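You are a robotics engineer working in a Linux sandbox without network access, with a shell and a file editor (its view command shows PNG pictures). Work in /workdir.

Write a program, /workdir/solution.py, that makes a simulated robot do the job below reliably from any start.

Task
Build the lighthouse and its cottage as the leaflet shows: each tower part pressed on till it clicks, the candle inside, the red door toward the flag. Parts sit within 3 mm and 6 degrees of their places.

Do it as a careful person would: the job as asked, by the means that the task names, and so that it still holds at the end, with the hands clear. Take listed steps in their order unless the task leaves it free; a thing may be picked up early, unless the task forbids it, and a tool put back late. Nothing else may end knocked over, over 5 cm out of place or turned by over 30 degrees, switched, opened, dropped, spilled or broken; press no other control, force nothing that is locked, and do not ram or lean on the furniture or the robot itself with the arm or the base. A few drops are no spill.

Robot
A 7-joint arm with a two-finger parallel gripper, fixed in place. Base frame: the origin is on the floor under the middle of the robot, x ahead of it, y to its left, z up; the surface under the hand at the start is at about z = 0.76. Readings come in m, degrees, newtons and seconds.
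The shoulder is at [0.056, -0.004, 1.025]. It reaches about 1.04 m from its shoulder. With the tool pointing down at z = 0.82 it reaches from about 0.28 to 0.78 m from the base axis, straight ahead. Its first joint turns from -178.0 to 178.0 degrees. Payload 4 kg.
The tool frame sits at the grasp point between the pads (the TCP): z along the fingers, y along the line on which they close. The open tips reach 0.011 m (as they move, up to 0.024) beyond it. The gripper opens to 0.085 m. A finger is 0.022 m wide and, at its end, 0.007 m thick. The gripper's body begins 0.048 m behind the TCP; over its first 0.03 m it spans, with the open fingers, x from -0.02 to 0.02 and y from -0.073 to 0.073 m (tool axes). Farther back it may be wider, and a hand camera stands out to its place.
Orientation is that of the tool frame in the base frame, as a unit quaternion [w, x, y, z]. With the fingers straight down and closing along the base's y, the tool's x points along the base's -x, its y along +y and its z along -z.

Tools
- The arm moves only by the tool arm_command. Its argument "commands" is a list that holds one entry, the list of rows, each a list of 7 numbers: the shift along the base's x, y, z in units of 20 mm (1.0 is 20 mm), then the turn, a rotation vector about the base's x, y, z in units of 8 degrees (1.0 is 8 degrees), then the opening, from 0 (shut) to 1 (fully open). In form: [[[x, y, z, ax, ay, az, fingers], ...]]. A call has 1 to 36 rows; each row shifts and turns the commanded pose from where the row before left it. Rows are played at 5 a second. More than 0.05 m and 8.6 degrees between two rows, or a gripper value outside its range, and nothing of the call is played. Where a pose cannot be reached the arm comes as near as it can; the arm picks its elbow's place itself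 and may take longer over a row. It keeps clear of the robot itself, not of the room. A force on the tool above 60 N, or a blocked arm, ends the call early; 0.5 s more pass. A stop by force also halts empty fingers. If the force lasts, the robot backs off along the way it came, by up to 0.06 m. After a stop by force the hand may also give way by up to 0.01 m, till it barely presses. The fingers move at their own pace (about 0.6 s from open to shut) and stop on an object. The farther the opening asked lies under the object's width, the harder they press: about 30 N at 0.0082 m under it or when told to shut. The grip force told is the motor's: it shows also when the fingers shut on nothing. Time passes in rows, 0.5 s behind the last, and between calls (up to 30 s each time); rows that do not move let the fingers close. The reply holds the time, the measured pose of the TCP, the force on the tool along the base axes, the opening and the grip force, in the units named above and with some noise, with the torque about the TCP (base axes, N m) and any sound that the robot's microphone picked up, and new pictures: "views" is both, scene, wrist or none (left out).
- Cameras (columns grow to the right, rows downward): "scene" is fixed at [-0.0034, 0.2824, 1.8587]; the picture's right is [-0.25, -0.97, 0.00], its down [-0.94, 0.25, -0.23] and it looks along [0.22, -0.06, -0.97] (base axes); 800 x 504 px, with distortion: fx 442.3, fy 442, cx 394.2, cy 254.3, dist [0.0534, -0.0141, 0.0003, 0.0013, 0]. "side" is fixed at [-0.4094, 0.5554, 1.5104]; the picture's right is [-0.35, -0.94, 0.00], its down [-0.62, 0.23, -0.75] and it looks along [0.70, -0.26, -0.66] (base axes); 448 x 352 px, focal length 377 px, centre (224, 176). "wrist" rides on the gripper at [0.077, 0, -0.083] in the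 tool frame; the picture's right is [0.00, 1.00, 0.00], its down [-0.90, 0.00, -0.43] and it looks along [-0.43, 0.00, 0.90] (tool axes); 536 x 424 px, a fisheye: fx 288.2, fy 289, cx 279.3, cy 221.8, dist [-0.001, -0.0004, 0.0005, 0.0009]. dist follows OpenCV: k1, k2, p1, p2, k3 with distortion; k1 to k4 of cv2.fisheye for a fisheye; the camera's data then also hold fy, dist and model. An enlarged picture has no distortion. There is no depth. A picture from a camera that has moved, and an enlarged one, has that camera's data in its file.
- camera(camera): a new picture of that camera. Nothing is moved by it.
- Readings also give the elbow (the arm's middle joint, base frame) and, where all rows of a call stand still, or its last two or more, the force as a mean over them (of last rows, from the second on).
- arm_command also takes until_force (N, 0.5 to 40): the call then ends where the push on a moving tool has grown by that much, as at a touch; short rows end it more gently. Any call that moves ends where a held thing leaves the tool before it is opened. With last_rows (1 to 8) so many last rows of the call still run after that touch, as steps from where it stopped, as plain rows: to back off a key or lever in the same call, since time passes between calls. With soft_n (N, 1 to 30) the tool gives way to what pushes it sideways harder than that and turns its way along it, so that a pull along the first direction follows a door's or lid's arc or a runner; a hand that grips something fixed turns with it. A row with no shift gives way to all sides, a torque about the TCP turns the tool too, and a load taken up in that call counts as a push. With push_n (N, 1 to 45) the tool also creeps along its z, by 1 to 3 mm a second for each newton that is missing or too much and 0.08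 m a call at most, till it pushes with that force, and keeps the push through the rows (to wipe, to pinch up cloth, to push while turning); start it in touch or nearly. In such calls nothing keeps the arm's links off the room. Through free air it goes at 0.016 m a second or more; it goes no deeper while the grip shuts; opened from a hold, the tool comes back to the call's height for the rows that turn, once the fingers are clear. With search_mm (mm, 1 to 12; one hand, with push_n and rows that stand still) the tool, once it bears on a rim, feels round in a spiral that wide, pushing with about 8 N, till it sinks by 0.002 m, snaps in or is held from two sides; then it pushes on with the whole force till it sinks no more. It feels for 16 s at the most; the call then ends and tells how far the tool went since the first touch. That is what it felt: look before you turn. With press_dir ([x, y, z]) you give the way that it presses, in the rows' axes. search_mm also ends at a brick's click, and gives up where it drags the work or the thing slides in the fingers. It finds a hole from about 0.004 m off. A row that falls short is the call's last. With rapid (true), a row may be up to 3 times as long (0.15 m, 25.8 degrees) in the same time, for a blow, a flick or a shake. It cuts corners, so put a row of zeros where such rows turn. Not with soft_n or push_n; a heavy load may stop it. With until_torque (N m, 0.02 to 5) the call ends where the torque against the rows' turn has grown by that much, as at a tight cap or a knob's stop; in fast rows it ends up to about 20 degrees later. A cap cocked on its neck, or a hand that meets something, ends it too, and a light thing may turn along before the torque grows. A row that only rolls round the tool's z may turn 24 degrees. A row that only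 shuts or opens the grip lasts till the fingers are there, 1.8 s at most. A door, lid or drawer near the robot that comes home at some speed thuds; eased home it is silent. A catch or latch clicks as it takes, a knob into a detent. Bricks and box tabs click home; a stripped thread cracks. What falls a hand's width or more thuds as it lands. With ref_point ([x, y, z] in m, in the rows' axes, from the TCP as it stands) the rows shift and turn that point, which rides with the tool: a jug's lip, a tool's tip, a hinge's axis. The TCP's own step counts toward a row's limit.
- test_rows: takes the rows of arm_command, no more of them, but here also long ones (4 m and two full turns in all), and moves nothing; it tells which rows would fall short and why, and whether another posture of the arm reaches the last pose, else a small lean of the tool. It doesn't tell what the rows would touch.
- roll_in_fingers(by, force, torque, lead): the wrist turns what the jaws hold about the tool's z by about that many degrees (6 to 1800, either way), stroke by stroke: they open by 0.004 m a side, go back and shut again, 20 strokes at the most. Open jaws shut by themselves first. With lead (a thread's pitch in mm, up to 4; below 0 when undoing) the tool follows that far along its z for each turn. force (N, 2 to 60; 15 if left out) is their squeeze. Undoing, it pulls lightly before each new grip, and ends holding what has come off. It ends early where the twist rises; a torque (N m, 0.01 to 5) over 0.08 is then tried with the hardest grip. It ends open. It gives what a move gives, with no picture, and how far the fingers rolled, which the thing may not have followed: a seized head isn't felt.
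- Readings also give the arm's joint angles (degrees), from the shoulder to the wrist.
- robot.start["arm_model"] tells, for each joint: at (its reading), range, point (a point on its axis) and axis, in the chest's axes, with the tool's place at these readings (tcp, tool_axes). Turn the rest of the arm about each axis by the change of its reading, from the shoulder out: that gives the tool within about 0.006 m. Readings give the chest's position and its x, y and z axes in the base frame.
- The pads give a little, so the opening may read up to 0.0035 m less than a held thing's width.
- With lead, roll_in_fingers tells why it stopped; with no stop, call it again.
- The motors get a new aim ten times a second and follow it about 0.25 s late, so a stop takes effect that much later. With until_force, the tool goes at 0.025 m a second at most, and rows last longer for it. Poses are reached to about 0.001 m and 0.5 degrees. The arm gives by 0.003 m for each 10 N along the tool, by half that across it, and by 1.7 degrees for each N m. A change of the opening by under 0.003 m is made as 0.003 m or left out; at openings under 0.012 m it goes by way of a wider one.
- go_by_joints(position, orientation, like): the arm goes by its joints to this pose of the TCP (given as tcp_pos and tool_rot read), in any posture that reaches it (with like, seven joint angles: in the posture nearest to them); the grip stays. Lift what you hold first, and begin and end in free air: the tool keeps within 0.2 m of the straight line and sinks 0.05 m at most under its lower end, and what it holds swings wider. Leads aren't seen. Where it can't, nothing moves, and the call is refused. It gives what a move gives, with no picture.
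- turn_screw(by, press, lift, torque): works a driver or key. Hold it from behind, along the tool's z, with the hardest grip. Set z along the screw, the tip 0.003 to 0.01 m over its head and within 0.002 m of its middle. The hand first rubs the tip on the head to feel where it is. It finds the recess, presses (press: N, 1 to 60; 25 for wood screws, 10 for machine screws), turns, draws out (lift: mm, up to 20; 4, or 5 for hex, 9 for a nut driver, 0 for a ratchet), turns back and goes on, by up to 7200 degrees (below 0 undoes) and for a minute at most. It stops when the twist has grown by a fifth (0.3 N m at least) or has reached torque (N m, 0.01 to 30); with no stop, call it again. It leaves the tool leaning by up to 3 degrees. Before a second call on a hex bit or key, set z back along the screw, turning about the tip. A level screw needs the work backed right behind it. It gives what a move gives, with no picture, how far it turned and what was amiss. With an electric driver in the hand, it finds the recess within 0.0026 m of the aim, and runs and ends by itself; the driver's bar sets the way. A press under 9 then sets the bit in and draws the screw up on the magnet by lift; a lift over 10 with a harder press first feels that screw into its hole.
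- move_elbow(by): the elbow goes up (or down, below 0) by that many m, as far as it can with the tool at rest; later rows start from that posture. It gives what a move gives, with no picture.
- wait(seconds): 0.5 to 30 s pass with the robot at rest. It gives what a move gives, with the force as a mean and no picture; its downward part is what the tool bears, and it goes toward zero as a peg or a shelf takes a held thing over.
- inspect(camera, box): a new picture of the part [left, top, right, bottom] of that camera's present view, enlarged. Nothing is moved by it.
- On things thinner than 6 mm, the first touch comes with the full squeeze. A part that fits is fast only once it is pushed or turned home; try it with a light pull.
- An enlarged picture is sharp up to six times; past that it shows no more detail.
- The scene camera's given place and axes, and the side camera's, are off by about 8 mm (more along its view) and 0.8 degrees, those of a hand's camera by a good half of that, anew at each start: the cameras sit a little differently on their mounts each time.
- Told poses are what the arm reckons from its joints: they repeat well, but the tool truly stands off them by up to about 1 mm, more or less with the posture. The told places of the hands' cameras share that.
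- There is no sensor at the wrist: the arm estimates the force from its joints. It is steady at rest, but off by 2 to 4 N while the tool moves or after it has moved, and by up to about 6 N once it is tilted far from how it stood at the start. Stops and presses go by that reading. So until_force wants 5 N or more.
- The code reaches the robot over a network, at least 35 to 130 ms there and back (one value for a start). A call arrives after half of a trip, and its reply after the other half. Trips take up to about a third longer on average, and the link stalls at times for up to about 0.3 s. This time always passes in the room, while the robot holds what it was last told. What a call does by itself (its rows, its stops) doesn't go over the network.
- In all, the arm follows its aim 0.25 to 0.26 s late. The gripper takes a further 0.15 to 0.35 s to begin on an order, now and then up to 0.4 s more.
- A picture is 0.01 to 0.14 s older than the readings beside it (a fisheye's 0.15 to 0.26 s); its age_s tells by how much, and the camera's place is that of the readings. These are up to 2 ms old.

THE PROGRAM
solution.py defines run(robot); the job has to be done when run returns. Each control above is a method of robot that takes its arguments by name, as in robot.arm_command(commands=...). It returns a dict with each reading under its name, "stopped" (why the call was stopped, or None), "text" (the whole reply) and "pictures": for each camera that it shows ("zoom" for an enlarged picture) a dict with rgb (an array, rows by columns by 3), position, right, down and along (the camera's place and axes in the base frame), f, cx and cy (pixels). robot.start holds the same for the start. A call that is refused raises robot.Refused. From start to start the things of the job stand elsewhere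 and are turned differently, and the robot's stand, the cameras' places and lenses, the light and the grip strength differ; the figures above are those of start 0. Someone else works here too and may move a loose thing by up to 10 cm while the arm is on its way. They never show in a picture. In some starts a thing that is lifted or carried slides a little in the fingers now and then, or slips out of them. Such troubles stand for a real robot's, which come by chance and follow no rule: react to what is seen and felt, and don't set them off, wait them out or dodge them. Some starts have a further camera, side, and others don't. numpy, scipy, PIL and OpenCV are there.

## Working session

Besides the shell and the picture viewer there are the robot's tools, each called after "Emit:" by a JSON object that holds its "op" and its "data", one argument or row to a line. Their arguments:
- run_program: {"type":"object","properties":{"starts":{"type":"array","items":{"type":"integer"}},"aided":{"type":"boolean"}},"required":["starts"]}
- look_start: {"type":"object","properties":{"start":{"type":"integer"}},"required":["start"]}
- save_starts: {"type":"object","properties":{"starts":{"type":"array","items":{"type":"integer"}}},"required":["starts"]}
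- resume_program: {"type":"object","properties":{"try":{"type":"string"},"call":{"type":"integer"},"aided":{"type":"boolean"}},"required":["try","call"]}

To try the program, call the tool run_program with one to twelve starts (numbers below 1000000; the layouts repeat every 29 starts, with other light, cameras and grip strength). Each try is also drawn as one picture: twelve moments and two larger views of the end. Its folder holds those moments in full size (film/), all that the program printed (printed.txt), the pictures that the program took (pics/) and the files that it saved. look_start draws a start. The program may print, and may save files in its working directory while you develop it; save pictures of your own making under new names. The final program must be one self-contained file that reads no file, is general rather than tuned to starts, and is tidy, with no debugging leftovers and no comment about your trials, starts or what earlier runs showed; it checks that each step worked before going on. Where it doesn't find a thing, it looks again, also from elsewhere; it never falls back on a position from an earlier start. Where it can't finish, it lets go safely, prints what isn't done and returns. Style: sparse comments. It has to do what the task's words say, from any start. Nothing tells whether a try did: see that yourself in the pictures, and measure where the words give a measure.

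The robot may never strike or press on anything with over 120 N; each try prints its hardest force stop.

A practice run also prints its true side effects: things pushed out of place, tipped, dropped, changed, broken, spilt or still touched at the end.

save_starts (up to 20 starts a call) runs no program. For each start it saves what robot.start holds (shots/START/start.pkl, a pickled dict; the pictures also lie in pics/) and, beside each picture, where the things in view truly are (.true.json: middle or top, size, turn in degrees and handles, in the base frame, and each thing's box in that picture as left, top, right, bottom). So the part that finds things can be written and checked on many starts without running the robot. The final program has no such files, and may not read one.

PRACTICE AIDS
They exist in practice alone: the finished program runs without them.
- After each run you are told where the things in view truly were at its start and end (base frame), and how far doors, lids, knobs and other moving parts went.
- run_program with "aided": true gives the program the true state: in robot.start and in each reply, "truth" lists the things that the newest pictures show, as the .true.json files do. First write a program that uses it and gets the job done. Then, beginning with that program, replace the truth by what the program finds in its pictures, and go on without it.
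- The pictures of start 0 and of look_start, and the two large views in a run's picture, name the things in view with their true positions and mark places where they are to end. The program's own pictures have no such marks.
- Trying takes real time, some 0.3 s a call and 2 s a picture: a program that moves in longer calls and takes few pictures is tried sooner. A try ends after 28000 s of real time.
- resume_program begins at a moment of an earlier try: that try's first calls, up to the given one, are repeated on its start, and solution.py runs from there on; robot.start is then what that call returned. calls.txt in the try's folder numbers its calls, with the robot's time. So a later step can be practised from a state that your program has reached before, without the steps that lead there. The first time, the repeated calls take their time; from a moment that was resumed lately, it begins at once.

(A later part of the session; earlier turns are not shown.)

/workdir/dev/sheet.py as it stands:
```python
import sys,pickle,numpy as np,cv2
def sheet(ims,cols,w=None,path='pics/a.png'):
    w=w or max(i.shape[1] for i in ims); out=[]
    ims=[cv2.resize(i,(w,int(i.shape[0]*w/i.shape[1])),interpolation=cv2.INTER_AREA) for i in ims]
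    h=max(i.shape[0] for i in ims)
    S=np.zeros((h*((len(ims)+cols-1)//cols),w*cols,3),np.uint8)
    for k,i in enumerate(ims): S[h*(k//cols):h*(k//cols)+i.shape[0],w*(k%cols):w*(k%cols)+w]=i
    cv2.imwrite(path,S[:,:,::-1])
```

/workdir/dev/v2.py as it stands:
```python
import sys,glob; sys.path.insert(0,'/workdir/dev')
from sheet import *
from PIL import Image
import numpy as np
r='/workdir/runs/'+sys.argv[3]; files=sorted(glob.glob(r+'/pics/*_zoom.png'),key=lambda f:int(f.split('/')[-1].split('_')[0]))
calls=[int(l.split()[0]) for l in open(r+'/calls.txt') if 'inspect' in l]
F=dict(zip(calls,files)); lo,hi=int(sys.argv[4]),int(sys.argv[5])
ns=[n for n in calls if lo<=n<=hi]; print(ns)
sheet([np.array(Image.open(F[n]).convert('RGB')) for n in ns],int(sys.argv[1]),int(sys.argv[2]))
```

Emit:
{"op": "run_program", "data": {
  "starts": [3016,3017,3019,3024,3025,3026,3030,3031,3032,3040],
  "aided": true
}}

```text
start 3016: the program ran to its end; ended at 2810 s after 1367 calls; force stops 0; side effects: light lantern is still touched; picture: runs/062_start3016/film.png
truly, at the start (base frame, m): rocky island middle [0.407, 0.308, 0.78], turned -50.0 degrees; battery candle middle [0.672, 0.184, 0.785], turned 149.0 degrees; white cottage middle [0.725, 0.123, 0.787], turned 138.0 degrees; blue cottage roof middle [0.629, -0.065, 0.782], turned 73.0 degrees; yellow flag pole middle [0.625, 0.124, 0.773], turned -46.0 degrees; large white storey middle [0.283, 0.545, 0.788], turned -46.0 degrees; large red storey middle [0.043, 0.581, 0.788], turned 36.0 degrees; small white storey middle [0.118, 0.691, 0.786], turned 85.0 degrees; small red storey middle [0.144, 0.446, 0.788], turned 69.0 degrees; blue gallery middle [0.188, 0.557, 0.781], turned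 -46.0 degrees; clear lantern middle [0.584, 0.168, 0.788], turned -144.0 degrees; red dome middle [0.571, 0.047, 0.788], turned 141.0 degrees; lighthouse leaflet middle [0.594, 0.495, 0.893], turned -45.0 degrees; cottage board middle [0.635, 0.092, 0.775], turned -45.0 degrees
truly, at the end (base frame, m): rocky island middle [0.407, 0.308, 0.78], turned -50.0 degrees; battery candle middle [0.385, 0.352, 0.957], turned 148.0 degrees; white cottage middle [0.443, 0.274, 0.808], turned -50.0 degrees; blue cottage roof middle [0.443, 0.274, 0.833], turned 130.0 degrees; yellow flag pole middle [0.39, 0.25, 0.822], turned -50.0 degrees; large white storey middle [0.385, 0.352, 0.814], turned -50.0 degrees; large red storey middle [0.385, 0.352, 0.846], turned -178.0 degrees; small white storey middle [0.385, 0.352, 0.878], turned -142.0 degrees; small red storey middle [0.385, 0.352, 0.91], turned -58.0 degrees; blue gallery middle [0.385, 0.352, 0.935], turned -79.0 degrees; clear lantern middle [0.11, 0.042, 0.16], turned 82.0 degrees; red dome middle [0.571, 0.047, 0.788], turned 141.0 degrees; tower board middle [0.188, 0.557, 0.764], turned -46.0 degrees; striped menu card middle [0.309, 0.742, 0.802], turned -10.0 degrees

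start 3017: the program ran to its end; ended at 771 s after 465 calls; force stops 0; side effects: none; picture: runs/062_start3017/film.png
truly, at the start (base frame, m): rocky island middle [0.479, 0.396, 0.78], turned -37.0 degrees; battery candle middle [0.66, 0.108, 0.785], turned 155.0 degrees; white cottage middle [0.689, 0.198, 0.787], turned -149.0 degrees; blue cottage roof middle [0.724, 0.036, 0.782], turned 50.0 degrees; yellow flag pole middle [0.791, 0.105, 0.77], turned 72.0 degrees; large white storey middle [0.351, 0.623, 0.788], turned -43.0 degrees; large red storey middle [0.198, 0.643, 0.788], turned 170.0 degrees; small white storey middle [0.161, 0.722, 0.788], turned -149.0 degrees; small red storey middle [0.298, 0.467, 0.787], turned -80.0 degrees; blue gallery middle [0.175, 0.529, 0.779], turned -133.0 degrees; clear lantern middle [0.717, 0.287, 0.788], turned 13.0 degrees; red dome middle [0.587, 0.12, 0.788], turned -135.0 degrees; tower board middle [0.255, 0.631, 0.764], turned -43.0 degrees
truly, at the end (base frame, m): rocky island middle [0.479, 0.396, 0.78], turned -37.0 degrees; battery candle middle [0.66, 0.107, 0.785], turned 156.0 degrees; white cottage middle [0.522, 0.372, 0.808], turned -37.0 degrees; blue cottage roof middle [0.724, 0.035, 0.782], turned 50.0 degrees; yellow flag pole middle [0.701, 0.09, 0.779], turned -116.0 degrees; large white storey middle [0.351, 0.623, 0.788], turned -43.0 degrees; large red storey middle [0.198, 0.643, 0.788], turned 170.0 degrees; small white storey middle [0.161, 0.722, 0.788], turned -149.0 degrees; small red storey middle [0.298, 0.467, 0.787], turned -80.0 degrees; blue gallery middle [0.175, 0.529, 0.779], turned -133.0 degrees; clear lantern middle [0.717, 0.287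, 0.788], turned 13.0 degrees; red dome middle [0.587, 0.12, 0.788], turned -135.0 degrees; cottage board middle [0.691, 0.175, 0.775], turned -45.0 degrees; striped menu card middle [0.941, 0.229, 0.799], turned -76.0 degrees; wrapped whale biscuit middle [1.018, 0.262, 0.831], turned -74.0 degrees; wrapped whale biscuit middle [1.018, 0.261, 0.813], turned -74.0 degrees

start 3019: the program ran to its end; ended at 1057 s after 717 calls; force stops 0; side effects: light storey on the floor; picture: runs/062_start3019/film.png
truly, at the start (base frame, m): rocky island middle [0.484, 0.365, 0.78], turned 48.0 degrees; battery candle middle [0.721, 0.292, 0.785], turned -4.0 degrees; white cottage middle [0.75, 0.169, 0.787], turned -10.0 degrees; blue cottage roof middle [0.716, 0.009, 0.782], turned 163.0 degrees; yellow flag pole middle [0.84, 0.026, 0.764], turned 174.0 degrees; large white storey middle [0.34, 0.561, 0.788], turned -102.0 degrees; large red storey middle [0.185, 0.524, 0.788], turned -112.0 degrees; small white storey middle [0.365, 0.46, 0.786], turned -131.0 degrees; small red storey middle [0.113, 0.57, 0.786], turned 151.0 degrees; blue gallery middle [0.266, 0.643, 0.781], turned -13.0 degrees; clear lantern middle [0.534, 0.147, 0.784], turned -12.0 degrees; red dome middle [0.662, 0.247, 0.788], turned 56.0 degrees; tower board middle [0.285, 0.594, 0.764], turned -41.0 degrees
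truly, at the end (base frame, m): rocky island middle [0.484, 0.365, 0.78], turned 48.0 degrees; battery candle middle [0.721, 0.292, 0.785], turned -4.0 degrees; white cottage middle [0.513, 0.405, 0.808], turned 48.0 degrees; blue cottage roof middle [0.512, 0.405, 0.833], turned 48.0 degrees; yellow flag pole middle [0.543, 0.356, 0.822], turned 49.0 degrees; large white storey middle [0.443, 0.337, 0.814], turned -131.0 degrees; large red storey middle [0.443, 0.337, 0.846], turned 175.0 degrees; small white storey middle [0.443, 0.337, 0.878], turned 139.0 degrees; small red storey middle [-0.224, 0.339, 0.019], turned 111.0 degrees; blue gallery middle [0.266, 0.643, 0.781], turned -13.0 degrees; clear lantern middle [0.534, 0.147, 0.784], turned -12.0 degrees; red dome middle [0.662, 0.247, 0.788], turned 56.0 degrees; tower board middle [0.285, 0.594, 0.764], turned -41.0 degrees; striped menu card middle [0.415, 0.777, 0.802], turned -10.0 degrees; wrapped whale biscuit middle [0.247, 0.88, 0.813], turned -9.0 degrees; wrapped whale biscuit middle [0.249, 0.882, 0.795], turned -11.0 degrees

start 3024: the program ran to its end; ended at 1594 s after 967 calls; force stops 0; side effects: none; picture: runs/062_start3024/film.png
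truly, at the start (base frame, m): rocky island middle [0.369, 0.513, 0.78], turned -47.0 degrees; battery candle middle [0.613, 0.242, 0.785], turned -54.0 degrees; white cottage middle [0.553, 0.432, 0.787], turned -65.0 degrees; blue cottage roof middle [0.643, 0.165, 0.781], turned -104.0 degrees; yellow flag pole middle [0.629, 0.362, 0.77], turned 92.0 degrees; large white storey middle [0.26, 0.709, 0.788], turned -43.0 degrees; large red storey middle [0.016, 0.717, 0.788], turned -66.0 degrees; small white storey middle [0.161, 0.783, 0.788], turned 101.0 degrees; small red storey middle [0.208, 0.612, 0.788], turned 124.0 degrees; blue gallery middle [0.116, 0.656, 0.781], turned 122.0 degrees; clear lantern middle [0.533, 0.314, 0.788], turned 36.0 degrees; red dome middle [0.502, 0.206, 0.788], turned 1.0 degrees; tower board middle [0.164, 0.715, 0.764], turned -43.0 degrees
truly, at the end (base frame, m): rocky island middle [0.37, 0.512, 0.78], turned -48.0 degrees; battery candle middle [0.523, 0.325, 0.823], turned -38.0 degrees; white cottage middle [0.407, 0.48, 0.808], turned -48.0 degrees; blue cottage roof middle [0.407, 0.48, 0.833], turned 132.0 degrees; yellow flag pole middle [0.354, 0.454, 0.822], turned -50.0 degrees; large white storey middle [0.346, 0.556, 0.814], turned -47.0 degrees; large red storey middle [0.346, 0.556, 0.846], turned -175.0 degrees; small white storey middle [0.346, 0.556, 0.878], turned 43.0 degrees; small red storey middle [0.346, 0.556, 0.91], turned 106.0 degrees; blue gallery middle [0.346, 0.556, 0.935], turned 74.0 degrees; clear lantern middle [0.533, 0.314, 0.788], turned 36.0 degrees; red dome middle [0.502, 0.175, 0.788], turned -12.0 degrees; cottage board middle [0.561, 0.283, 0.775], turned -49.0 degrees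; striped menu card middle [0.835, 0.335, 0.799], turned -76.0 degrees

start 3025: the program ran to its end; ended at 1398 s after 874 calls; force stops 0; side effects: none; picture: runs/062_start3025/film.png
truly, at the start (base frame, m): rocky island middle [0.505, 0.349, 0.78], turned 140.0 degrees; battery candle middle [0.606, 0.103, 0.785], turned -120.0 degrees; white cottage middle [0.769, 0.139, 0.787], turned 78.0 degrees; blue cottage roof middle [0.788, 0.013, 0.782], turned 170.0 degrees; yellow flag pole middle [0.891, 0.105, 0.764], turned 119.0 degrees; large white storey middle [0.414, 0.517, 0.787], turned -70.0 degrees; large red storey middle [0.128, 0.614, 0.788], turned 63.0 degrees; small white storey middle [0.233, 0.673, 0.788], turned -92.0 degrees; small red storey middle [0.163, 0.545, 0.788], turned -127.0 degrees; blue gallery middle [0.309, 0.579, 0.781], turned -170.0 degrees; clear lantern middle [0.72, 0.252, 0.788], turned -127.0 degrees; red dome middle [0.673, 0.094, 0.788], turned -45.0 degrees; cottage board middle [0.726, 0.14, 0.775], turned -45.0 degrees
truly, at the end (base frame, m): rocky island middle [0.505, 0.349, 0.78], turned 140.0 degrees; battery candle middle [0.606, 0.103, 0.785], turned -120.0 degrees; white cottage middle [0.463, 0.376, 0.808], turned 139.0 degrees; blue cottage roof middle [0.464, 0.376, 0.833], turned -42.0 degrees; yellow flag pole middle [0.512, 0.408, 0.822], turned 140.0 degrees; large white storey middle [0.534, 0.309, 0.814], turned -130.0 degrees; large red storey middle [0.534, 0.309, 0.846], turned 23.0 degrees; small white storey middle [0.534, 0.309, 0.878], turned -131.0 degrees; small red storey middle [0.534, 0.309, 0.91], turned -160.0 degrees; blue gallery middle [0.051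, 0.201, 0.058], turned -157.0 degrees; clear lantern middle [0.72, 0.252, 0.788], turned -127.0 degrees; red dome middle [0.673, 0.094, 0.788], turned -45.0 degrees; tower board middle [0.281, 0.585, 0.764], turned -45.0 degrees; striped menu card middle [0.415, 0.778, 0.802], turned -10.0 degrees; wrapped whale biscuit middle [0.247, 0.88, 0.813], turned -9.0 degrees; wrapped whale biscuit middle [0.248, 0.882, 0.795], turned -11.0 degrees

start 3026: the program ran to its end; ended at 1367 s after 858 calls; force stops 0; side effects: none; picture: runs/062_start3026/film.png
truly, at the start (base frame, m): rocky island middle [0.526, 0.442, 0.78], turned -43.0 degrees; battery candle middle [0.74, 0.036, 0.785], turned 54.0 degrees; white cottage middle [0.781, 0.302, 0.787], turned 88.0 degrees; blue cottage roof middle [0.708, 0.21, 0.782], turned 87.0 degrees; yellow flag pole middle [0.86, 0.128, 0.766], turned -82.0 degrees; large white storey middle [0.382, 0.605, 0.788], turned 119.0 degrees; large red storey middle [0.347, 0.527, 0.785], turned -38.0 degrees; small white storey middle [0.227, 0.792, 0.788], turned 158.0 degrees; small red storey middle [0.292, 0.579, 0.788], turned -46.0 degrees; blue gallery middle [0.193, 0.639, 0.781], turned 160.0 degrees; clear lantern middle [0.644, 0.274, 0.788], turned 95.0 degrees; red dome middle [0.634, 0.116, 0.785], turned 6.0 degrees; tower board middle [0.282, 0.674, 0.764], turned -46.0 degrees
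truly, at the end (base frame, m): rocky island middle [0.523, 0.439, 0.78], turned -45.0 degrees; battery candle middle [0.741, 0.036, 0.785], turned 54.0 degrees; white cottage middle [0.562, 0.409, 0.808], turned -46.0 degrees; blue cottage roof middle [0.598, 0.224, 0.779], turned -1.0 degrees; yellow flag pole middle [0.511, 0.38, 0.822], turned -45.0 degrees; large white storey middle [0.382, 0.605, 0.788], turned 119.0 degrees; large red storey middle [0.347, 0.527, 0.785], turned -38.0 degrees; small white storey middle [0.227, 0.792, 0.788], turned 158.0 degrees; small red storey middle [0.292, 0.579, 0.788], turned -46.0 degrees; blue gallery middle [0.193, 0.639, 0.781], turned 160.0 degrees; clear lantern middle [0.644, 0.275, 0.788], turned 95.0 degrees; red dome middle [0.633, 0.116, 0.785], turned 6.0 degrees; cottage board middle [0.726, 0.21, 0.775], turned -45.0 degrees; striped menu card middle [0.977, 0.265, 0.799], turned -76.0 degrees; lighthouse leaflet middle [0.7, 0.601, 0.893], turned -45.0 degrees

start 3030: the program ran to its end; ended at 1087 s after 706 calls; force stops 0; side effects: none; picture: runs/062_start3030/film.png
truly, at the start (base frame, m): rocky island middle [0.321, 0.409, 0.78], turned 122.0 degrees; battery candle middle [0.429, 0.259, 0.78], turned 51.0 degrees; white cottage middle [0.669, 0.262, 0.787], turned -67.0 degrees; blue cottage roof middle [0.61, 0.056, 0.782], turned -36.0 degrees; yellow flag pole middle [0.699, 0.192, 0.773], turned -82.0 degrees; large white storey middle [0.222, 0.62, 0.788], turned -53.0 degrees; large red storey middle [0.026, 0.612, 0.788], turned -1.0 degrees; small white storey middle [0.128, 0.751, 0.788], turned -45.0 degrees; small red storey middle [0.093, 0.52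, 0.787], turned -1.0 degrees; blue gallery middle [0.139, 0.656, 0.781], turned -45.0 degrees; clear lantern middle [0.466, 0.201, 0.788], turned -21.0 degrees; red dome middle [0.536, 0.164, 0.788], turned -147.0 degrees; tower board middle [0.139, 0.656, 0.764], turned -45.0 degrees
truly, at the end (base frame, m): rocky island middle [0.321, 0.41, 0.78], turned 122.0 degrees; battery candle middle [0.337, 0.362, 0.957], turned 145.0 degrees; white cottage middle [0.291, 0.448, 0.808], turned 122.0 degrees; blue cottage roof middle [0.291, 0.448, 0.833], turned -58.0 degrees; yellow flag pole middle [0.347, 0.464, 0.822], turned 121.0 degrees; large white storey middle [0.337, 0.362, 0.814], turned -60.0 degrees; large red storey middle [0.337, 0.362, 0.846], turned -7.0 degrees; small white storey middle [0.337, 0.362, 0.878], turned -59.0 degrees; small red storey middle [0.337, 0.362, 0.91], turned 8.0 degrees; blue gallery middle [0.337, 0.362, 0.935], turned -73.0 degrees; clear lantern middle [0.337, 0.362, 0.959], turned -4.0 degrees; red dome middle [0.337, 0.362, 0.99], turned 177.0 degrees; lighthouse leaflet middle [0.558, 0.601, 0.893], turned -45.0 degrees; tower board middle [0.139, 0.656, 0.764], turned -45.0 degrees; cottage board middle [0.59, 0.194, 0.775], turned -52.0 degrees; striped menu card middle [0.274, 0.848, 0.802], turned -10.0 degrees

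start 3031: the program ran to its end; ended at 2707 s after 1367 calls; force stops 0; side effects: light lantern on the floor; picture: runs/062_start3031/film.png
truly, at the start (base frame, m): rocky island middle [0.463, 0.439, 0.78], turned -38.0 degrees; battery candle middle [0.667, 0.255, 0.785], turned 140.0 degrees; white cottage middle [0.719, 0.09, 0.787], turned -37.0 degrees; blue cottage roof middle [0.758, 0.15, 0.782], turned 117.0 degrees; yellow flag pole middle [0.785, 0.232, 0.773], turned -22.0 degrees; large white storey middle [0.366, 0.617, 0.788], turned -101.0 degrees; large red storey middle [0.131, 0.715, 0.788], turned 77.0 degrees; small white storey middle [0.191, 0.577, 0.786], turned -87.0 degrees; small red storey middle [0.257, 0.523, 0.786], turned -111.0 degrees; blue gallery middle [0.259, 0.662, 0.781], turned -79.0 degrees; clear lantern middle [0.624, 0.296, 0.788], turned -150.0 degrees; red dome middle [0.631, 0.149, 0.788], turned -8.0 degrees; cottage board middle [0.687, 0.232, 0.775], turned -46.0 degrees; lighthouse leaflet middle [0.664, 0.636, 0.893], turned -45.0 degrees
truly, at the end (base frame, m): rocky island middle [0.463, 0.439, 0.78], turned -38.0 degrees; battery candle middle [0.432, 0.479, 0.957], turned 177.0 degrees; white cottage middle [0.505, 0.414, 0.808], turned -38.0 degrees; blue cottage roof middle [0.505, 0.414, 0.833], turned 142.0 degrees; yellow flag pole middle [0.444, 0.375, 0.822], turned -103.0 degrees; large white storey middle [0.433, 0.478, 0.814], turned -129.0 degrees; large red storey middle [0.433, 0.478, 0.846], turned 66.0 degrees; small white storey middle [0.433, 0.478, 0.878], turned -126.0 degrees; small red storey middle [0.433, 0.478, 0.91], turned -111.0 degrees;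 blue gallery middle [0.433, 0.478, 0.935], turned -102.0 degrees; clear lantern middle [1.404, -1.289, 0.02], turned -170.0 degrees; red dome middle [0.628, 0.15, 0.788], turned -7.0 degrees; tower board middle [0.259, 0.694, 0.764], turned -42.0 degrees; striped menu card middle [0.38, 0.884, 0.802], turned -10.0 degrees; wrapped whale biscuit middle [0.212, 0.986, 0.813], turned -9.0 degrees; side plate middle [-0.078, 0.969, 0.77], turned -45.0 degrees

start 3032: the program ran to its end; ended at 815 s after 510 calls; force stops 0; side effects: none; picture: runs/062_start3032/film.png
truly, at the start (base frame, m): rocky island middle [0.367, 0.469, 0.78], turned -49.0 degrees; battery candle middle [0.614, 0.246, 0.785], turned 17.0 degrees; white cottage middle [0.502, 0.225, 0.787], turned -140.0 degrees; blue cottage roof middle [0.484, 0.315, 0.78], turned 35.0 degrees; yellow flag pole middle [0.787, 0.231, 0.764], turned 134.0 degrees; large white storey middle [0.271, 0.658, 0.788], turned -50.0 degrees; large red storey middle [0.012, 0.705, 0.785], turned -68.0 degrees; small white storey middle [0.098, 0.603, 0.786], turned -155.0 degrees; small red storey middle [0.212, 0.59, 0.788], turned 96.0 degrees; blue gallery middle [0.185, 0.7, 0.781], turned -46.0 degrees; clear lantern middle [0.7, 0.123, 0.786], turned 145.0 degrees; red dome middle [0.59, 0.177, 0.788], turned -73.0 degrees; tower board middle [0.185, 0.7, 0.764], turned -46.0 degrees
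truly, at the end (base frame, m): rocky island middle [0.367, 0.469, 0.78], turned -49.0 degrees; battery candle middle [0.614, 0.246, 0.785], turned 17.0 degrees; white cottage middle [0.404, 0.436, 0.808], turned -49.0 degrees; blue cottage roof middle [0.38, 0.412, 0.81], turned 128.0 degrees; yellow flag pole middle [0.349, 0.411, 0.823], turned -54.0 degrees; large white storey middle [0.271, 0.658, 0.788], turned -50.0 degrees; large red storey middle [0.012, 0.705, 0.785], turned -68.0 degrees; small white storey middle [0.098, 0.603, 0.786], turned -155.0 degrees; small red storey middle [0.212, 0.59, 0.788], turned 96.0 degrees; blue gallery middle [0.185, 0.7, 0.781], turned -46.0 degrees; clear lantern middle [0.7, 0.123, 0.786], turned 146.0 degrees; red dome middle [0.59, 0.177, 0.788], turned -73.0 degrees; tower board middle [0.185, 0.7, 0.764], turned -46.0 degrees; striped menu card middle [0.309, 0.884, 0.802], turned -10.0 degrees; wrapped whale biscuit middle [0.141, 0.986, 0.813], turned -9.0 degrees; wrapped whale biscuit middle [0.259, 0.969, 0.831], turned -8.0 degrees

start 3040: the program ran to its end; ended at 2084 s after 1252 calls; force stops 0; side effects: none; picture: runs/062_start3040/film.png
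truly, at the start (base frame, m): rocky island middle [0.417, 0.436, 0.78], turned -126.0 degrees; battery candle middle [0.573, 0.115, 0.785], turned -41.0 degrees; white cottage middle [0.624, 0.257, 0.787], turned 3.0 degrees; blue cottage roof middle [0.645, 0.105, 0.782], turned 60.0 degrees; yellow flag pole middle [0.799, 0.201, 0.776], turned -174.0 degrees; large white storey middle [0.281, 0.658, 0.788], turned -45.0 degrees; large red storey middle [0.067, 0.693, 0.788], turned -82.0 degrees; small white storey middle [0.128, 0.786, 0.788], turned 40.0 degrees; small red storey middle [0.211, 0.526, 0.788], turned -22.0 degrees; blue gallery middle [0.154, 0.624, 0.781], turned -113.0 degrees; clear lantern middle [0.542, 0.324, 0.788], turned -1.0 degrees; red dome middle [0.543, 0.2, 0.788], turned 150.0 degrees; cottage board middle [0.616, 0.239, 0.775], turned -46.0 degrees
truly, at the end (base frame, m): rocky island middle [0.417, 0.437, 0.78], turned -126.0 degrees; battery candle middle [0.455, 0.469, 0.957], turned -18.0 degrees; white cottage middle [0.394, 0.394, 0.808], turned -126.0 degrees; blue cottage roof middle [0.394, 0.394, 0.833], turned 55.0 degrees; yellow flag pole middle [0.358, 0.439, 0.822], turned -124.0 degrees; large white storey middle [0.455, 0.469, 0.813], turned -36.0 degrees; large red storey middle [0.455, 0.469, 0.846], turned -136.0 degrees; small white storey middle [0.455, 0.469, 0.878], turned -38.0 degrees; small red storey middle [0.455, 0.469, 0.91], turned -60.0 degrees; blue gallery middle [0.455, 0.469, 0.935], turned -151.0 degrees; clear lantern middle [0.455, 0.469, 0.959], turned 156.0 degrees; red dome middle [0.456, 0.469, 0.989], turned -79.0 degrees; cottage board middle [0.616, 0.24, 0.775], turned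 -46.0 degrees; lighthouse leaflet middle [0.594, 0.636, 0.893], turned -45.0 degrees; tower board middle [0.185, 0.669, 0.764], turned -45.0 degrees
```

```bash
cd /workdir && for d in runs/062_*; do echo "== $d"; grep -h "DROPPING\|LITTER\|TROUBLE in att\|Trace\|Stopped\|FINAL\|parts are in" $d/printed.txt | cut -c1-230; done
```

```text
== runs/062_start3016
 108  188  LITTER 0 [696.3  14.8 783.4]
 286  461 DROPPING large red storey 5 14 [143.5 490.7 891.6]
 288  464 TROUBLE in attempt : the arm was stopped on its way
 329  533  LITTER 0 [ 69.2 568.3 792.9]
 358  582  LITTER 0 [ 55.7 547.9 792.3]
 438  709 DROPPING small white storey 1 16 [123.1 682.7 914.2]
 440  713 TROUBLE in attempt : the arm was stopped on its way
 530  859 DROPPING small red storey 4 10 [220.4 396.5 915.7]
 532  863 TROUBLE in attempt : the arm was stopped on its way
 568  927  LITTER 0 [301.9 546.4 792.8]
 597  974  LITTER 0 [297.2 557.3 792.5]
 721 1161 DROPPING candle 3 14 [619.1 207.  973.2]
 723 1164 TROUBLE in attempt : the arm was stopped on its way
 797 1276 DROPPING lantern 10 12 [369.4 305.6 990.7]
 799 1279 TROUBLE in attempt : the arm was stopped on its way
1078 2042 TROUBLE in attempt : it is nowhere in sight
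1367 2810 TROUBLE in attempt : it is nowhere in sight
Stopped, the lantern: it is nowhere in sight.
9 of 11 parts are in place and 5 joints have clicked.
1367 2810 FINAL cot 2/-0/0/0 fla 2/-1/0/0 roo 2/0/0/0 lws 2/0/0/0 lrs 2/0/0/0 sws 2/0/0/-2 srs 2/0/0/0 gal 2/1/0/0 can 2/0/0/0 lan 416/-799/90/0 dom 359/-202/0/0
== runs/062_start3017
  92  169 TROUBLE in attempt : the fingers missed it
 111  198 TROUBLE in attempt : the fingers missed it
 129  227 TROUBLE in attempt : the fingers missed it
 148  254 TROUBLE in attempt : the fingers missed it
 166  282 TROUBLE in attempt : the fingers missed it
 185  313 TROUBLE in attempt : the fingers missed it
 202  340 TROUBLE in attempt : the fingers missed it
 221  368 TROUBLE in attempt : the fingers missed it
 241  398 TROUBLE in attempt : the fingers missed it
 259  425 TROUBLE in attempt : the fingers missed it
 278  457 TROUBLE in attempt : the fingers missed it
 297  486 TROUBLE in attempt : the fingers missed it
 316  519 TROUBLE in attempt : the fingers missed it
 334  552 TROUBLE in attempt : the fingers missed it
 352  582 TROUBLE in attempt : the fingers missed it
 372  623 TROUBLE in attempt : the arm was stopped on its way
 411  683 TROUBLE in attempt : the fingers missed it
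 429  711 TROUBLE in attempt : the fingers missed it
 447  742 TROUBLE in attempt : the fingers missed it
 465  771 TROUBLE in attempt : the fingers missed it
Stopped, the flag: the fingers missed it.
1 of 11 parts are in place and 0 joints have clicked.
 465  771 FINAL cot 1/-0/0/0 fla 335/-44/90/-79 roo 394/-51/0/87 lws 210/-26/0/-6 lrs 324/-58/0/0 sws 405/-90/0/-22 srs 152/-123/22/0 gal 288/-155/20/0 can 392/-172/0/0 lan 308/-171/0/0 dom 345/-202/0/0
== runs/062_start3019
  92  164 DROPPING flag 7 10 [726.1 143.7 826.7]
  94  168 TROUBLE in attempt : the arm was stopped on its way
 173  301 DROPPING roof 10 17 [568.9 269.5 913.4]
 175  304 TROUBLE in attempt : the arm was stopped on its way
 245  406 DROPPING large white storey 3 10 [353.4 499.3 853.3]
 247  409 TROUBLE in attempt : the arm was stopped on its way
 284  468  LITTER 12 [379.6 571.3 791.8]
 312  512  LITTER 0 [370.1 570.2 791.3]
 388  628 DROPPING large red storey 8 11 [352.9 357.5 872.3]
 390  632 TROUBLE in attempt : the arm was stopped on its way
 523  835 DROPPING small red storey 5 14 [210.9 487.1 930.4]
 525  839 TROUBLE in attempt : the arm was stopped on its way
 622  948 TROUBLE in attempt : it is nowhere in sight
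 717 1057 TROUBLE in attempt : it is nowhere in sight
Stopped, the small red storey: it is nowhere in sight.
6 of 11 parts are in place and 3 joints have clicked.
 717 1057 FINAL cot 2/-0/0/0 fla 1/-1/0/1 roo 1/0/0/0 lws 2/0/0/1 lrs 2/0/0/0 sws 2/0/0/1 srs 666/-891/0/0 gal 353/-153/0/0 can 283/-172/0/0 lan 211/-175/14/0 dom 238/-202/0/0
== runs/062_start3024
  51  101 DROPPING cottage 2 8 [524.9 432.9 834.2]
  53  105 TROUBLE in attempt : the arm was stopped on its way
  89  177  LITTER 0 [458.1 308.9 796.8]
 172  311 DROPPING flag 3 8 [573.2 403.6 921.1]
 174  314 TROUBLE in attempt : the arm was stopped on its way
 212  378  LITTER 0 [567.  414.2 784.2]
 308  547 DROPPING roof 6 14 [529.3 280.8 913. ]
 310  551 TROUBLE in attempt : the arm was stopped on its way
 348  611  LITTER 0 [435.3 269.5 796.1]
 461  789 DROPPING large red storey 10 13 [266.2 549.3 895.4]
 463  793 TROUBLE in attempt : the arm was stopped on its way
 501  856  LITTER 0 [435.1 279.3 792.7]
 678 1121 DROPPING gallery 2 11 [141.8 639.5 953. ]
 680 1124 TROUBLE in attempt : the arm was stopped on its way
 759 1240 DROPPING candle 5 15 [523.3 323.4 849.9]
 761 1243 TROUBLE in attempt : the arm was stopped on its way
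 866 1418 TROUBLE in attempt : it is nowhere in sight
 967 1594 TROUBLE in attempt : it is nowhere in sight
Stopped, the candle: it is nowhere in sight.
8 of 11 parts are in place and 5 joints have clicked.
 967 1594 FINAL cot 1/-0/0/0 fla 1/-1/0/-2 roo 1/0/0/0 lws 1/0/0/1 lrs 1/0/0/0 sws 1/0/0/1 srs 1/0/0/0 gal 1/1/0/0 can 292/-134/0/0 lan 307/-171/0/0 dom 413/-202/0/0
== runs/062_start3025
  64  129 DROPPING cottage 10 14 [518.3 288.5 833.5]
  66  133 TROUBLE in attempt : the arm was stopped on its way
 105  200  LITTER 0 [271.8 465.1 792.3]
 135  249  LITTER 0 [275.4 467.9 791.4]
 212  368 DROPPING flag 5 24 [739.  163.1 873.5]
 214  372 TROUBLE in attempt : the arm was stopped on its way
 251  457  LITTER 0 [279.  476.4 783.6]
 346  619 DROPPING roof 9 16 [582.1 199.3 856.9]
 348  622 TROUBLE in attempt : the arm was stopped on its way
 386  688  LITTER 0 [292.8 439.9 794.4]
 591 1004 DROPPING small red storey 8 15 [341.6 401.9 864.5]
 593 1008 TROUBLE in attempt : the arm was stopped on its way
 678 1138 DROPPING gallery 9 14 [432.3 379.4 955.9]
 680 1141 TROUBLE in attempt : the arm was stopped on its way
 779 1272 TROUBLE in attempt : it is nowhere in sight
 874 1398 TROUBLE in attempt : it is nowhere in sight
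Stopped, the gallery: it is nowhere in sight.
7 of 11 parts are in place and 4 joints have clicked.
 874 1398 FINAL cot 2/-0/0/-1 fla 1/-1/0/0 roo 1/0/0/-2 lws 2/0/0/0 lrs 2/0/0/0 sws 2/0/0/-1 srs 2/0/0/0 gal 495/-876/0/0 can 217/-172/0/0 lan 193/-171/0/0 dom 254/-202/0/0
== runs/062_start3026
  51  103 DROPPING cottage 5 10 [659.2 259.3 834.1]
  53  106 TROUBLE in attempt : the arm was stopped on its way
  93  181  LITTER 0 [599.9 208.5 795.8]
 160  282 DROPPING flag 3 16 [850.7 191.9 870.2]
 162  285 TROUBLE in attempt : the arm was stopped on its way
 269  457 DROPPING roof 5 10 [618.4 289.5 916.1]
 271  460 TROUBLE in attempt : the arm was stopped on its way
 309  521  LITTER 0 [581.6 220.8 794.9]
 338  571  LITTER 0 [599.6 204.7 793. ]
 367  616  LITTER 0 [599.6 204.6 793. ]
 397  662  LITTER 0 [599.6 204.6 793. ]
 427  709  LITTER 0 [610.3 215.2 793. ]
 456  752  LITTER 0 [599.6 202.2 793.3]
 488  803  LITTER 0 [599.6 204.6 793. ]
 517  847  LITTER 0 [599.6 204.6 793. ]
 548  892  LITTER 0 [599.6 204.6 793. ]
 578  938  LITTER 0 [599.6 204.6 793. ]
 610  986  LITTER 0 [599.6 204.6 793. ]
 642 1036  LITTER 0 [599.6 204.7 793. ]
 671 1080  LITTER 0 [599.6 204.6 793. ]
 700 1124  LITTER 0 [599.6 202.2 793.3]
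 730 1170  LITTER 0 [599.6 204.6 793. ]
 758 1215  LITTER 0 [599.6 204.7 793. ]
 790 1265  LITTER 0 [599.6 204.6 793. ]
 818 1308  LITTER 0 [599.6 204.6 793. ]
 847 1352  LITTER 0 [599.6 204.6 793. ]
Stopped, the roof: the arm was stopped on its way.
2 of 11 parts are in place and 0 joints have clicked.
 858 1367 FINAL cot 1/-0/0/-1 fla 2/-1/0/0 roo 249/7/90/45 lws 168/-26/0/-16 lrs 156/-61/14/0 sws 410/-90/0/23 srs 226/-122/0/0 gal 342/-153/0/0 can 509/-172/0/0 lan 255/-171/0/0 dom 391/-205/16/0
== runs/062_start3030
  94  173  LITTER 0 [621.3 255.2 783.7]
 267  435 DROPPING large red storey 2 14 [ 47.8 585.9 873.7]
 269  439 TROUBLE in attempt : the arm was stopped on its way
 360  566 DROPPING small white storey 2 16 [139.6 717.4 894.6]
 362  570 TROUBLE in attempt : the arm was stopped on its way
 629  961 DROPPING dome 9 13 [ 365.3  280.6 1014. ]
 631  965 TROUBLE in attempt : the arm was stopped on its way
11 of 11 parts are in place and 7 joints have clicked.
 706 1087 FINAL cot 1/-0/0/0 fla 1/-1/0/-1 roo 1/0/0/0 lws 1/0/0/-2 lrs 1/0/0/0 sws 1/0/0/-1 srs 1/0/0/0 gal 1/1/0/0 can 1/0/0/0 lan 1/-0/0/0 dom 1/-0/0/0
== runs/062_start3031
  50  100 DROPPING cottage 3 13 [673.3 142.2 836.9]
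  52  104 TROUBLE in attempt : the arm was stopped on its way
 108  231  LITTER 8 [561.7 228.9 796.6]
 144  282  LITTER 0 [553.2 242.7 793. ]
 174  331  LITTER 0 [556.4 251.6 793.3]
 244  439 DROPPING flag 4 9 [705.5 248.5 836.9]
 246  442 TROUBLE in attempt : the arm was stopped on its way
 374  640 DROPPING roof 10 13 [524.6 333.5 916.6]
 376  644 TROUBLE in attempt : the arm was stopped on its way
 502  821 DROPPING large red storey 8 14 [289.4 554.7 893.4]
 504  824 TROUBLE in attempt : the arm was stopped on its way
 771 1199 DROPPING lantern 7 12 [490.8 380.8 973.6]
 773 1202 TROUBLE in attempt : the arm was stopped on its way
1070 1947 TROUBLE in attempt : it is nowhere in sight
1367 2707 TROUBLE in attempt : it is nowhere in sight
Stopped, the lantern: it is nowhere in sight.
9 of 11 parts are in place and 5 joints have clicked.
1367 2707 FINAL cot 1/-0/0/0 fla 15/-1/0/-65 roo 1/0/0/0 lws 2/0/0/-1 lrs 2/0/0/0 sws 2/0/0/2 srs 2/0/0/0 gal 2/1/0/0 can 0/0/0/0 lan 2018/-939/90/0 dom 383/-202/0/0
== runs/062_start3032
  47   98 DROPPING cottage 5 8 [458.1 341.1 835.9]
  49  102 TROUBLE in attempt : the arm was stopped on its way
  89  179  LITTER 0 [592.2 360.9 794.5]
 159  281 DROPPING flag 1 11 [755.7 184.8 889.3]
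 161  284 TROUBLE in attempt : the arm was stopped on its way
 198  346  LITTER 0 [606.5 338.2 784.2]
 274  467 DROPPING roof 6 8 [383.9 390.8 910.3]
 276  471 TROUBLE in attempt : the arm was stopped on its way
 391  637 TROUBLE in attempt : it is nowhere in sight
 510  814 TROUBLE in attempt : it is nowhere in sight
Stopped, the roof: it is nowhere in sight.
2 of 11 parts are in place and 0 joints have clicked.
 510  814 FINAL cot 1/-0/0/0 fla 2/0/0/-5 roo 34/-23/104/-3 lws 161/-26/0/-1 lrs 383/-61/14/0 sws 261/-92/19/-16 srs 152/-122/0/0 gal 244/-153/0/0 can 381/-172/0/0 lan 529/-173/25/0 dom 418/-202/0/0
== runs/062_start3040
 179  314 DROPPING large white storey 6 10 [373.2 512.1 916.4]
 181  318 TROUBLE in attempt : the arm was stopped on its way
 219  380  LITTER 0 [626.5 275.6 793.1]
 247  424  LITTER 0 [624.1 272.3 791.6]
 368  605 DROPPING small white storey 3 15 [170.4 736.8 897.8]
 370  608 TROUBLE in attempt : the arm was stopped on its way
 410  672  LITTER 0 [272.8 626.  791.6]
 615  973  LITTER 0 [568.4 312.2 792.9]
 644 1021  LITTER 4 [656.9 147.  793.5]
 933 1530 DROPPING dome 9 12 [ 443.5  391.  1012.3]
 935 1534 TROUBLE in attempt : the arm was stopped on its way
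 972 1589  LITTER 32 [550.6 284.6 795.9]
11 of 11 parts are in place and 5 joints have clicked.
1252 2084 FINAL cot 0/-0/0/0 fla 2/-1/0/2 roo 0/0/0/1 lws 1/-1/0/0 lrs 1/0/0/0 sws 1/0/0/-2 srs 1/0/0/0 gal 1/1/0/0 can 1/0/0/0 lan 1/-0/180/0 dom 1/-1/0/0
```

```bash
cd /workdir && sed -n '/== flag/,$p' runs/062_start3017/printed.txt | grep -v "^$" | grep -v "== flag\| move w\|TROUBLE" | head -70 | cut -c1-170; python3 dev/v2.py 4 400 062_start3017 76 130
```

```text
  73  140  UNTWIST [32. 21. -1. 60.  0. 99. -4.]
  79  149  confirm flag True d[0.3 1.3 0.9] tilt 89.7/90 yaw 72/72.0 0.45
  79  149  to_seat NONE 0.1s
  79  149  to_board w13 pitch 105 tip [ 1. -3. 29.] | tilt 17 roll -25 op 31 c0.02 | tilt 16 roll 101 op 31 c0.00 | 2.34 0.4s
  88  163  reach d[0.1 1.2 0.8] tilt 89.7/90 yaw 72/72.0 tool err [-0.1  0.1 -0.1] F [-2.6  0.8 -0.8] q [ 21.  63.  15.  50.   3.  60. -33.]
  90  166    eased [ 240.6 -266.9  -18.5] F [-3.7  1.2  1.7]
  98  178  confirm flag True d[-0.5  1.6  0.6] tilt 89.9/90 yaw 73/73.0 0.46
  98  178  to_seat NONE 0.0s
  98  178  to_board w13 pitch 90 tip [ 1. -3. 28.] | tilt 2 roll -24 op 31 c0.09 | tilt 10 roll 101 op 31 c0.00 | 2.11 0.1s
 107  192  reach d[-0.3  1.2  0.4] tilt 90.5/90 yaw 73/73.0 tool err [-0.3  0.1  0.3] F [ 0.1 -0.1  1.3] q [  7.  72.   3.  25.  -6.  82. -22.]
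 117  208  confirm flag True d[-0.5  1.6  0.3] tilt 90.0/90 yaw 73/72.0 0.48
 117  208  to_seat NONE 0.0s
 117  208  to_board w13 pitch 105 tip [ 1. -3. 29.] | tilt 19 roll -24 op 31 c0.18 | tilt 16 roll 101 op 31 c0.00 | 3.84 0.2s
 125  221  reach d[-0.6  1.5  0.5] tilt 89.9/90 yaw 73/72.0 tool err [-0.8  0.2 -0.1] F [-1.9  0.7  0.4] q [ 22.  64.  16.  47.   4.  63. -33.]
 135  235  confirm flag True d[0.1 1.7 0.3] tilt 90.0/90 yaw 74/74.0 0.46
 135  235  to_seat NONE 0.0s
 135  235  to_board w13 pitch 90 tip [ 0. -3. 36.] | tilt 21 roll -23 op 24 c0.47 | tilt 0 roll 100 op 31 c0.00 | 3.25 0.2s
 144  248  reach d[0.  1.4 0.7] tilt 89.9/90 yaw 74/74.0 tool err [-0.3  0.4  0. ] F [ 0.9 -0.8 -1. ] q [ -6.  67.  -9.  44. -17.  65.  -6.]
 154  263  confirm flag True d[-0.7  0.6  0.5] tilt 90.1/90 yaw 74/74.0 0.49
 154  263  to_seat NONE 0.0s
 154  263  to_board w13 pitch 120 tip [ 0. -1. 28.] | tilt 30 roll -25 op 31 c0.00 | tilt 30 roll 101 op 31 c0.08 | 3.26 0.1s
 162  276  reach d[-0.6  0.7  0.4] tilt 90.3/90 yaw 74/74.0 tool err [ 0.1 -0.2 -0. ] F [-1.7 -0.2 -1.5] q [ 23.  52.  18.  82.  -5.  19. -28.]
 164  279    eased [ 234.6 -269.3  -18.7] F [-3.3  1.5  1.9]
 172  289  confirm flag True d[-0.8  1.   0.3] tilt 90.1/90 yaw 75/75.0 0.49
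 172  289  to_seat NONE 0.0s
 172  289  to_board w13 pitch 105 tip [ 1. -3. 29.] | tilt 15 roll 157 op 31 c0.44 | tilt 15 roll 38 op 31 c0.07 | 3.99 0.3s
 181  307  reach d[-0.8  0.8  0.5] tilt 90.2/90 yaw 75/75.0 tool err [-0.3 -0.2 -0.7] F [-2.6  1.2  0.4] q [  1.  61. -26.  60.  38.  54. 132.]
 182  309    stop: row 3: the held thing left the tool heard: None F [-2.2, -0.4, 0.5] gap 0.0
 191  323  confirm flag True d[-0.2  1.9 -0.3] tilt 90.1/90 yaw 88/88.0 0.46
 191  323  to_seat NONE 0.0s
 191  323  to_board w13 pitch 105 tip [-0. -2. 37.] | tilt 18 roll -11 op 31 c0.16 | tilt 18 roll 102 op 31 c0.20 | 3.00 0.2s
 198  334  reach d[-0.4  1.9  0. ] tilt 90.0/90 yaw 88/88.0 tool err [ 0.5  0.7 -0.2] F [-0.6 -1.   0.1] q [ 1. 58. -5. 61. -9. 45. -1.]
 200  337    eased [ 251.7 -273.3  -19.8] F [-2.3  0.5  3.3]
 208  348  confirm flag True d[-0.2  0.7  0.5] tilt 89.9/90 yaw 86/85.0 0.43
 208  348  to_seat NONE 0.0s
 208  348  to_board w13 pitch 105 tip [ 1. -2. 37.] | tilt 17 roll -14 op 31 c0.00 | tilt 18 roll 99 op 31 c0.18 | 3.91 0.3s
 217  362  reach d[-0.3  0.5  0.5] tilt 89.9/90 yaw 85/85.0 tool err [-0.2 -0.6 -0.3] F [-2.4 -0.9  0.2] q [ 6. 58. -1. 60. -7. 46. -8.]
 219  365    eased [ 252.2 -265.7  -18.9] F [-3.3  0.1  2.7]
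 227  376  confirm flag True d[-0.2  0.8  0.3] tilt 90.0/90 yaw 84/84.0 0.41
 227  376  to_seat NONE 0.0s
 227  376  to_board w13 pitch 135 tip [-0.  0. 42.] | tilt 45 roll -13 op 31 c0.04 | tilt 45 roll 101 op 31 c0.10 | 4.18 0.3s
 237  392  reach d[-0.3  1.   0.1] tilt 90.1/90 yaw 85/84.0 tool err [-0.6  0.5 -0.1] F [-2.4  0.7  0.2] q [ 32.  55.  26.  94. -14.  -5. -15.]
 247  406  confirm flag True d[-0.6  1.   0.3] tilt 89.9/90 yaw 79/79.0 0.42
 247  406  to_seat NONE 0.0s
 247  406  to_board w13 pitch 90 tip [ 1. -4. 28.] | tilt 3 roll -20 op 31 c0.34 | tilt 5 roll 101 op 31 c0.00 | 4.69 0.3s
 255  419  reach d[-0.6  0.7  0.4] tilt 90.3/90 yaw 78/79.0 tool err [ 0.6 -0.2 -0.2] F [-2.4 -1.1  1.2] q [ 10.  75.  18.  19. -21.  86. -16.]
 265  432  confirm flag True d[-0.7  0.7  0.5] tilt 90.0/90 yaw 80/80.0 0.41
 265  432  to_seat NONE 0.0s
 265  432  to_board w13 pitch 90 tip [ 1. -3. 28.] | tilt 8 roll 161 op 31 c1.13 | tilt 10 roll 9 op 31 c0.00 | 4.84 0.3s
 274  451  reach d[-0.9  0.7  0.4] tilt 89.9/90 yaw 80/80.0 tool err [-0.8 -0.2  0. ] F [-0.4 -1.6  0.5] q [  3.  72. -18.  29.   9.  78. 160.]
 284  467  confirm flag True d[-0.8  0.7  0.7] tilt 90.1/90 yaw 80/80.0 0.40
 284  467  to_seat NONE 0.0s
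 284  467  to_board w13 pitch 120 tip [ 0. -2. 29.] | tilt 30 roll -19 op 31 c0.00 | tilt 30 roll 102 op 31 c0.05 | 5.32 0.4s
 293  481  reach d[-0.7  0.7  0.6] tilt 90.2/90 yaw 80/80.0 tool err [-0.4 -0.6 -0.1] F [-1.7  0.5 -2.2] q [ 33.  56.  32.  78. -24.  26.  -9.]
 295  483    eased [ 243.2 -245.9  -18.1] F [-3.6 -0.1 -1.8]
 303  494  confirm flag True d[-0.3  1.7  0.6] tilt 90.0/90 yaw 82/82.0 0.40
 303  494  to_seat NONE 0.0s
 303  494  to_board w13 pitch 120 tip [ 0. -1. 28.] | tilt 31 roll 164 op 31 c0.25 | tilt 30 roll -77 op 31 c0.07 | 5.62 0.3s
 312  513  reach d[-0.4  1.5  0.7] tilt 90.0/90 yaw 82/82.0 tool err [ 0.9  0.8 -0.2] F [-2.3 -0.1 -0.6] q [ 21.  54.   5.  77.  32.  28. 130.]
 314  516    stop: row 2: the held thing left the tool heard: None F [-3.2, 0.6, -2.9] gap 0.0
 314  516    eased [ 243.5 -243.6  -17.5] F [-3.2  0.6 -2.9]
 322  529  confirm flag True d[-0.4  1.4  0.3] tilt 90.1/90 yaw 84/83.0 0.41
 322  529  to_seat NONE 0.0s
 322  529  to_board w13 pitch 90 tip [ 1. -3. 28.] | tilt 8 roll 165 op 24 c1.53 | tilt 10 roll 9 op 31 c0.00 | 6.72 0.9s
 330  547  reach d[-0.4  1.2  0.3] tilt 90.1/90 yaw 84/83.0 tool err [ 0.6 -0.2  0.3] F [-2.1  0.9 -0.2] q [  5.  73.  -5.  24.  -4.  81. 168.]
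 332  549    stop: row 2: the held thing left the tool heard: None F [-1.4, 0.9, -0.5] gap 0.0
 340  562  confirm flag True d[-0.4  0.5  0.4] tilt 90.1/90 yaw 83/83.0 0.40
 340  562  to_seat NONE 0.0s
 340  562  to_board w13 pitch 120 tip [-0. -0. 37.] | tilt 32 roll -13 op 19 c1.08 | tilt 31 roll -80 op 31 c0.37 | 6.61 0.6s
 348  576  reach d[-0.3  0.5  0.4] tilt 90.1/90 yaw 83/83.0 tool err [ 0.5 -0.8 -0.2] F [-2.4 -0.9 -0.3] q [ 41.  64.  47.  72. -30.  34.  -6.]
[76, 79, 82, 95, 98, 101, 114, 117, 120]
```

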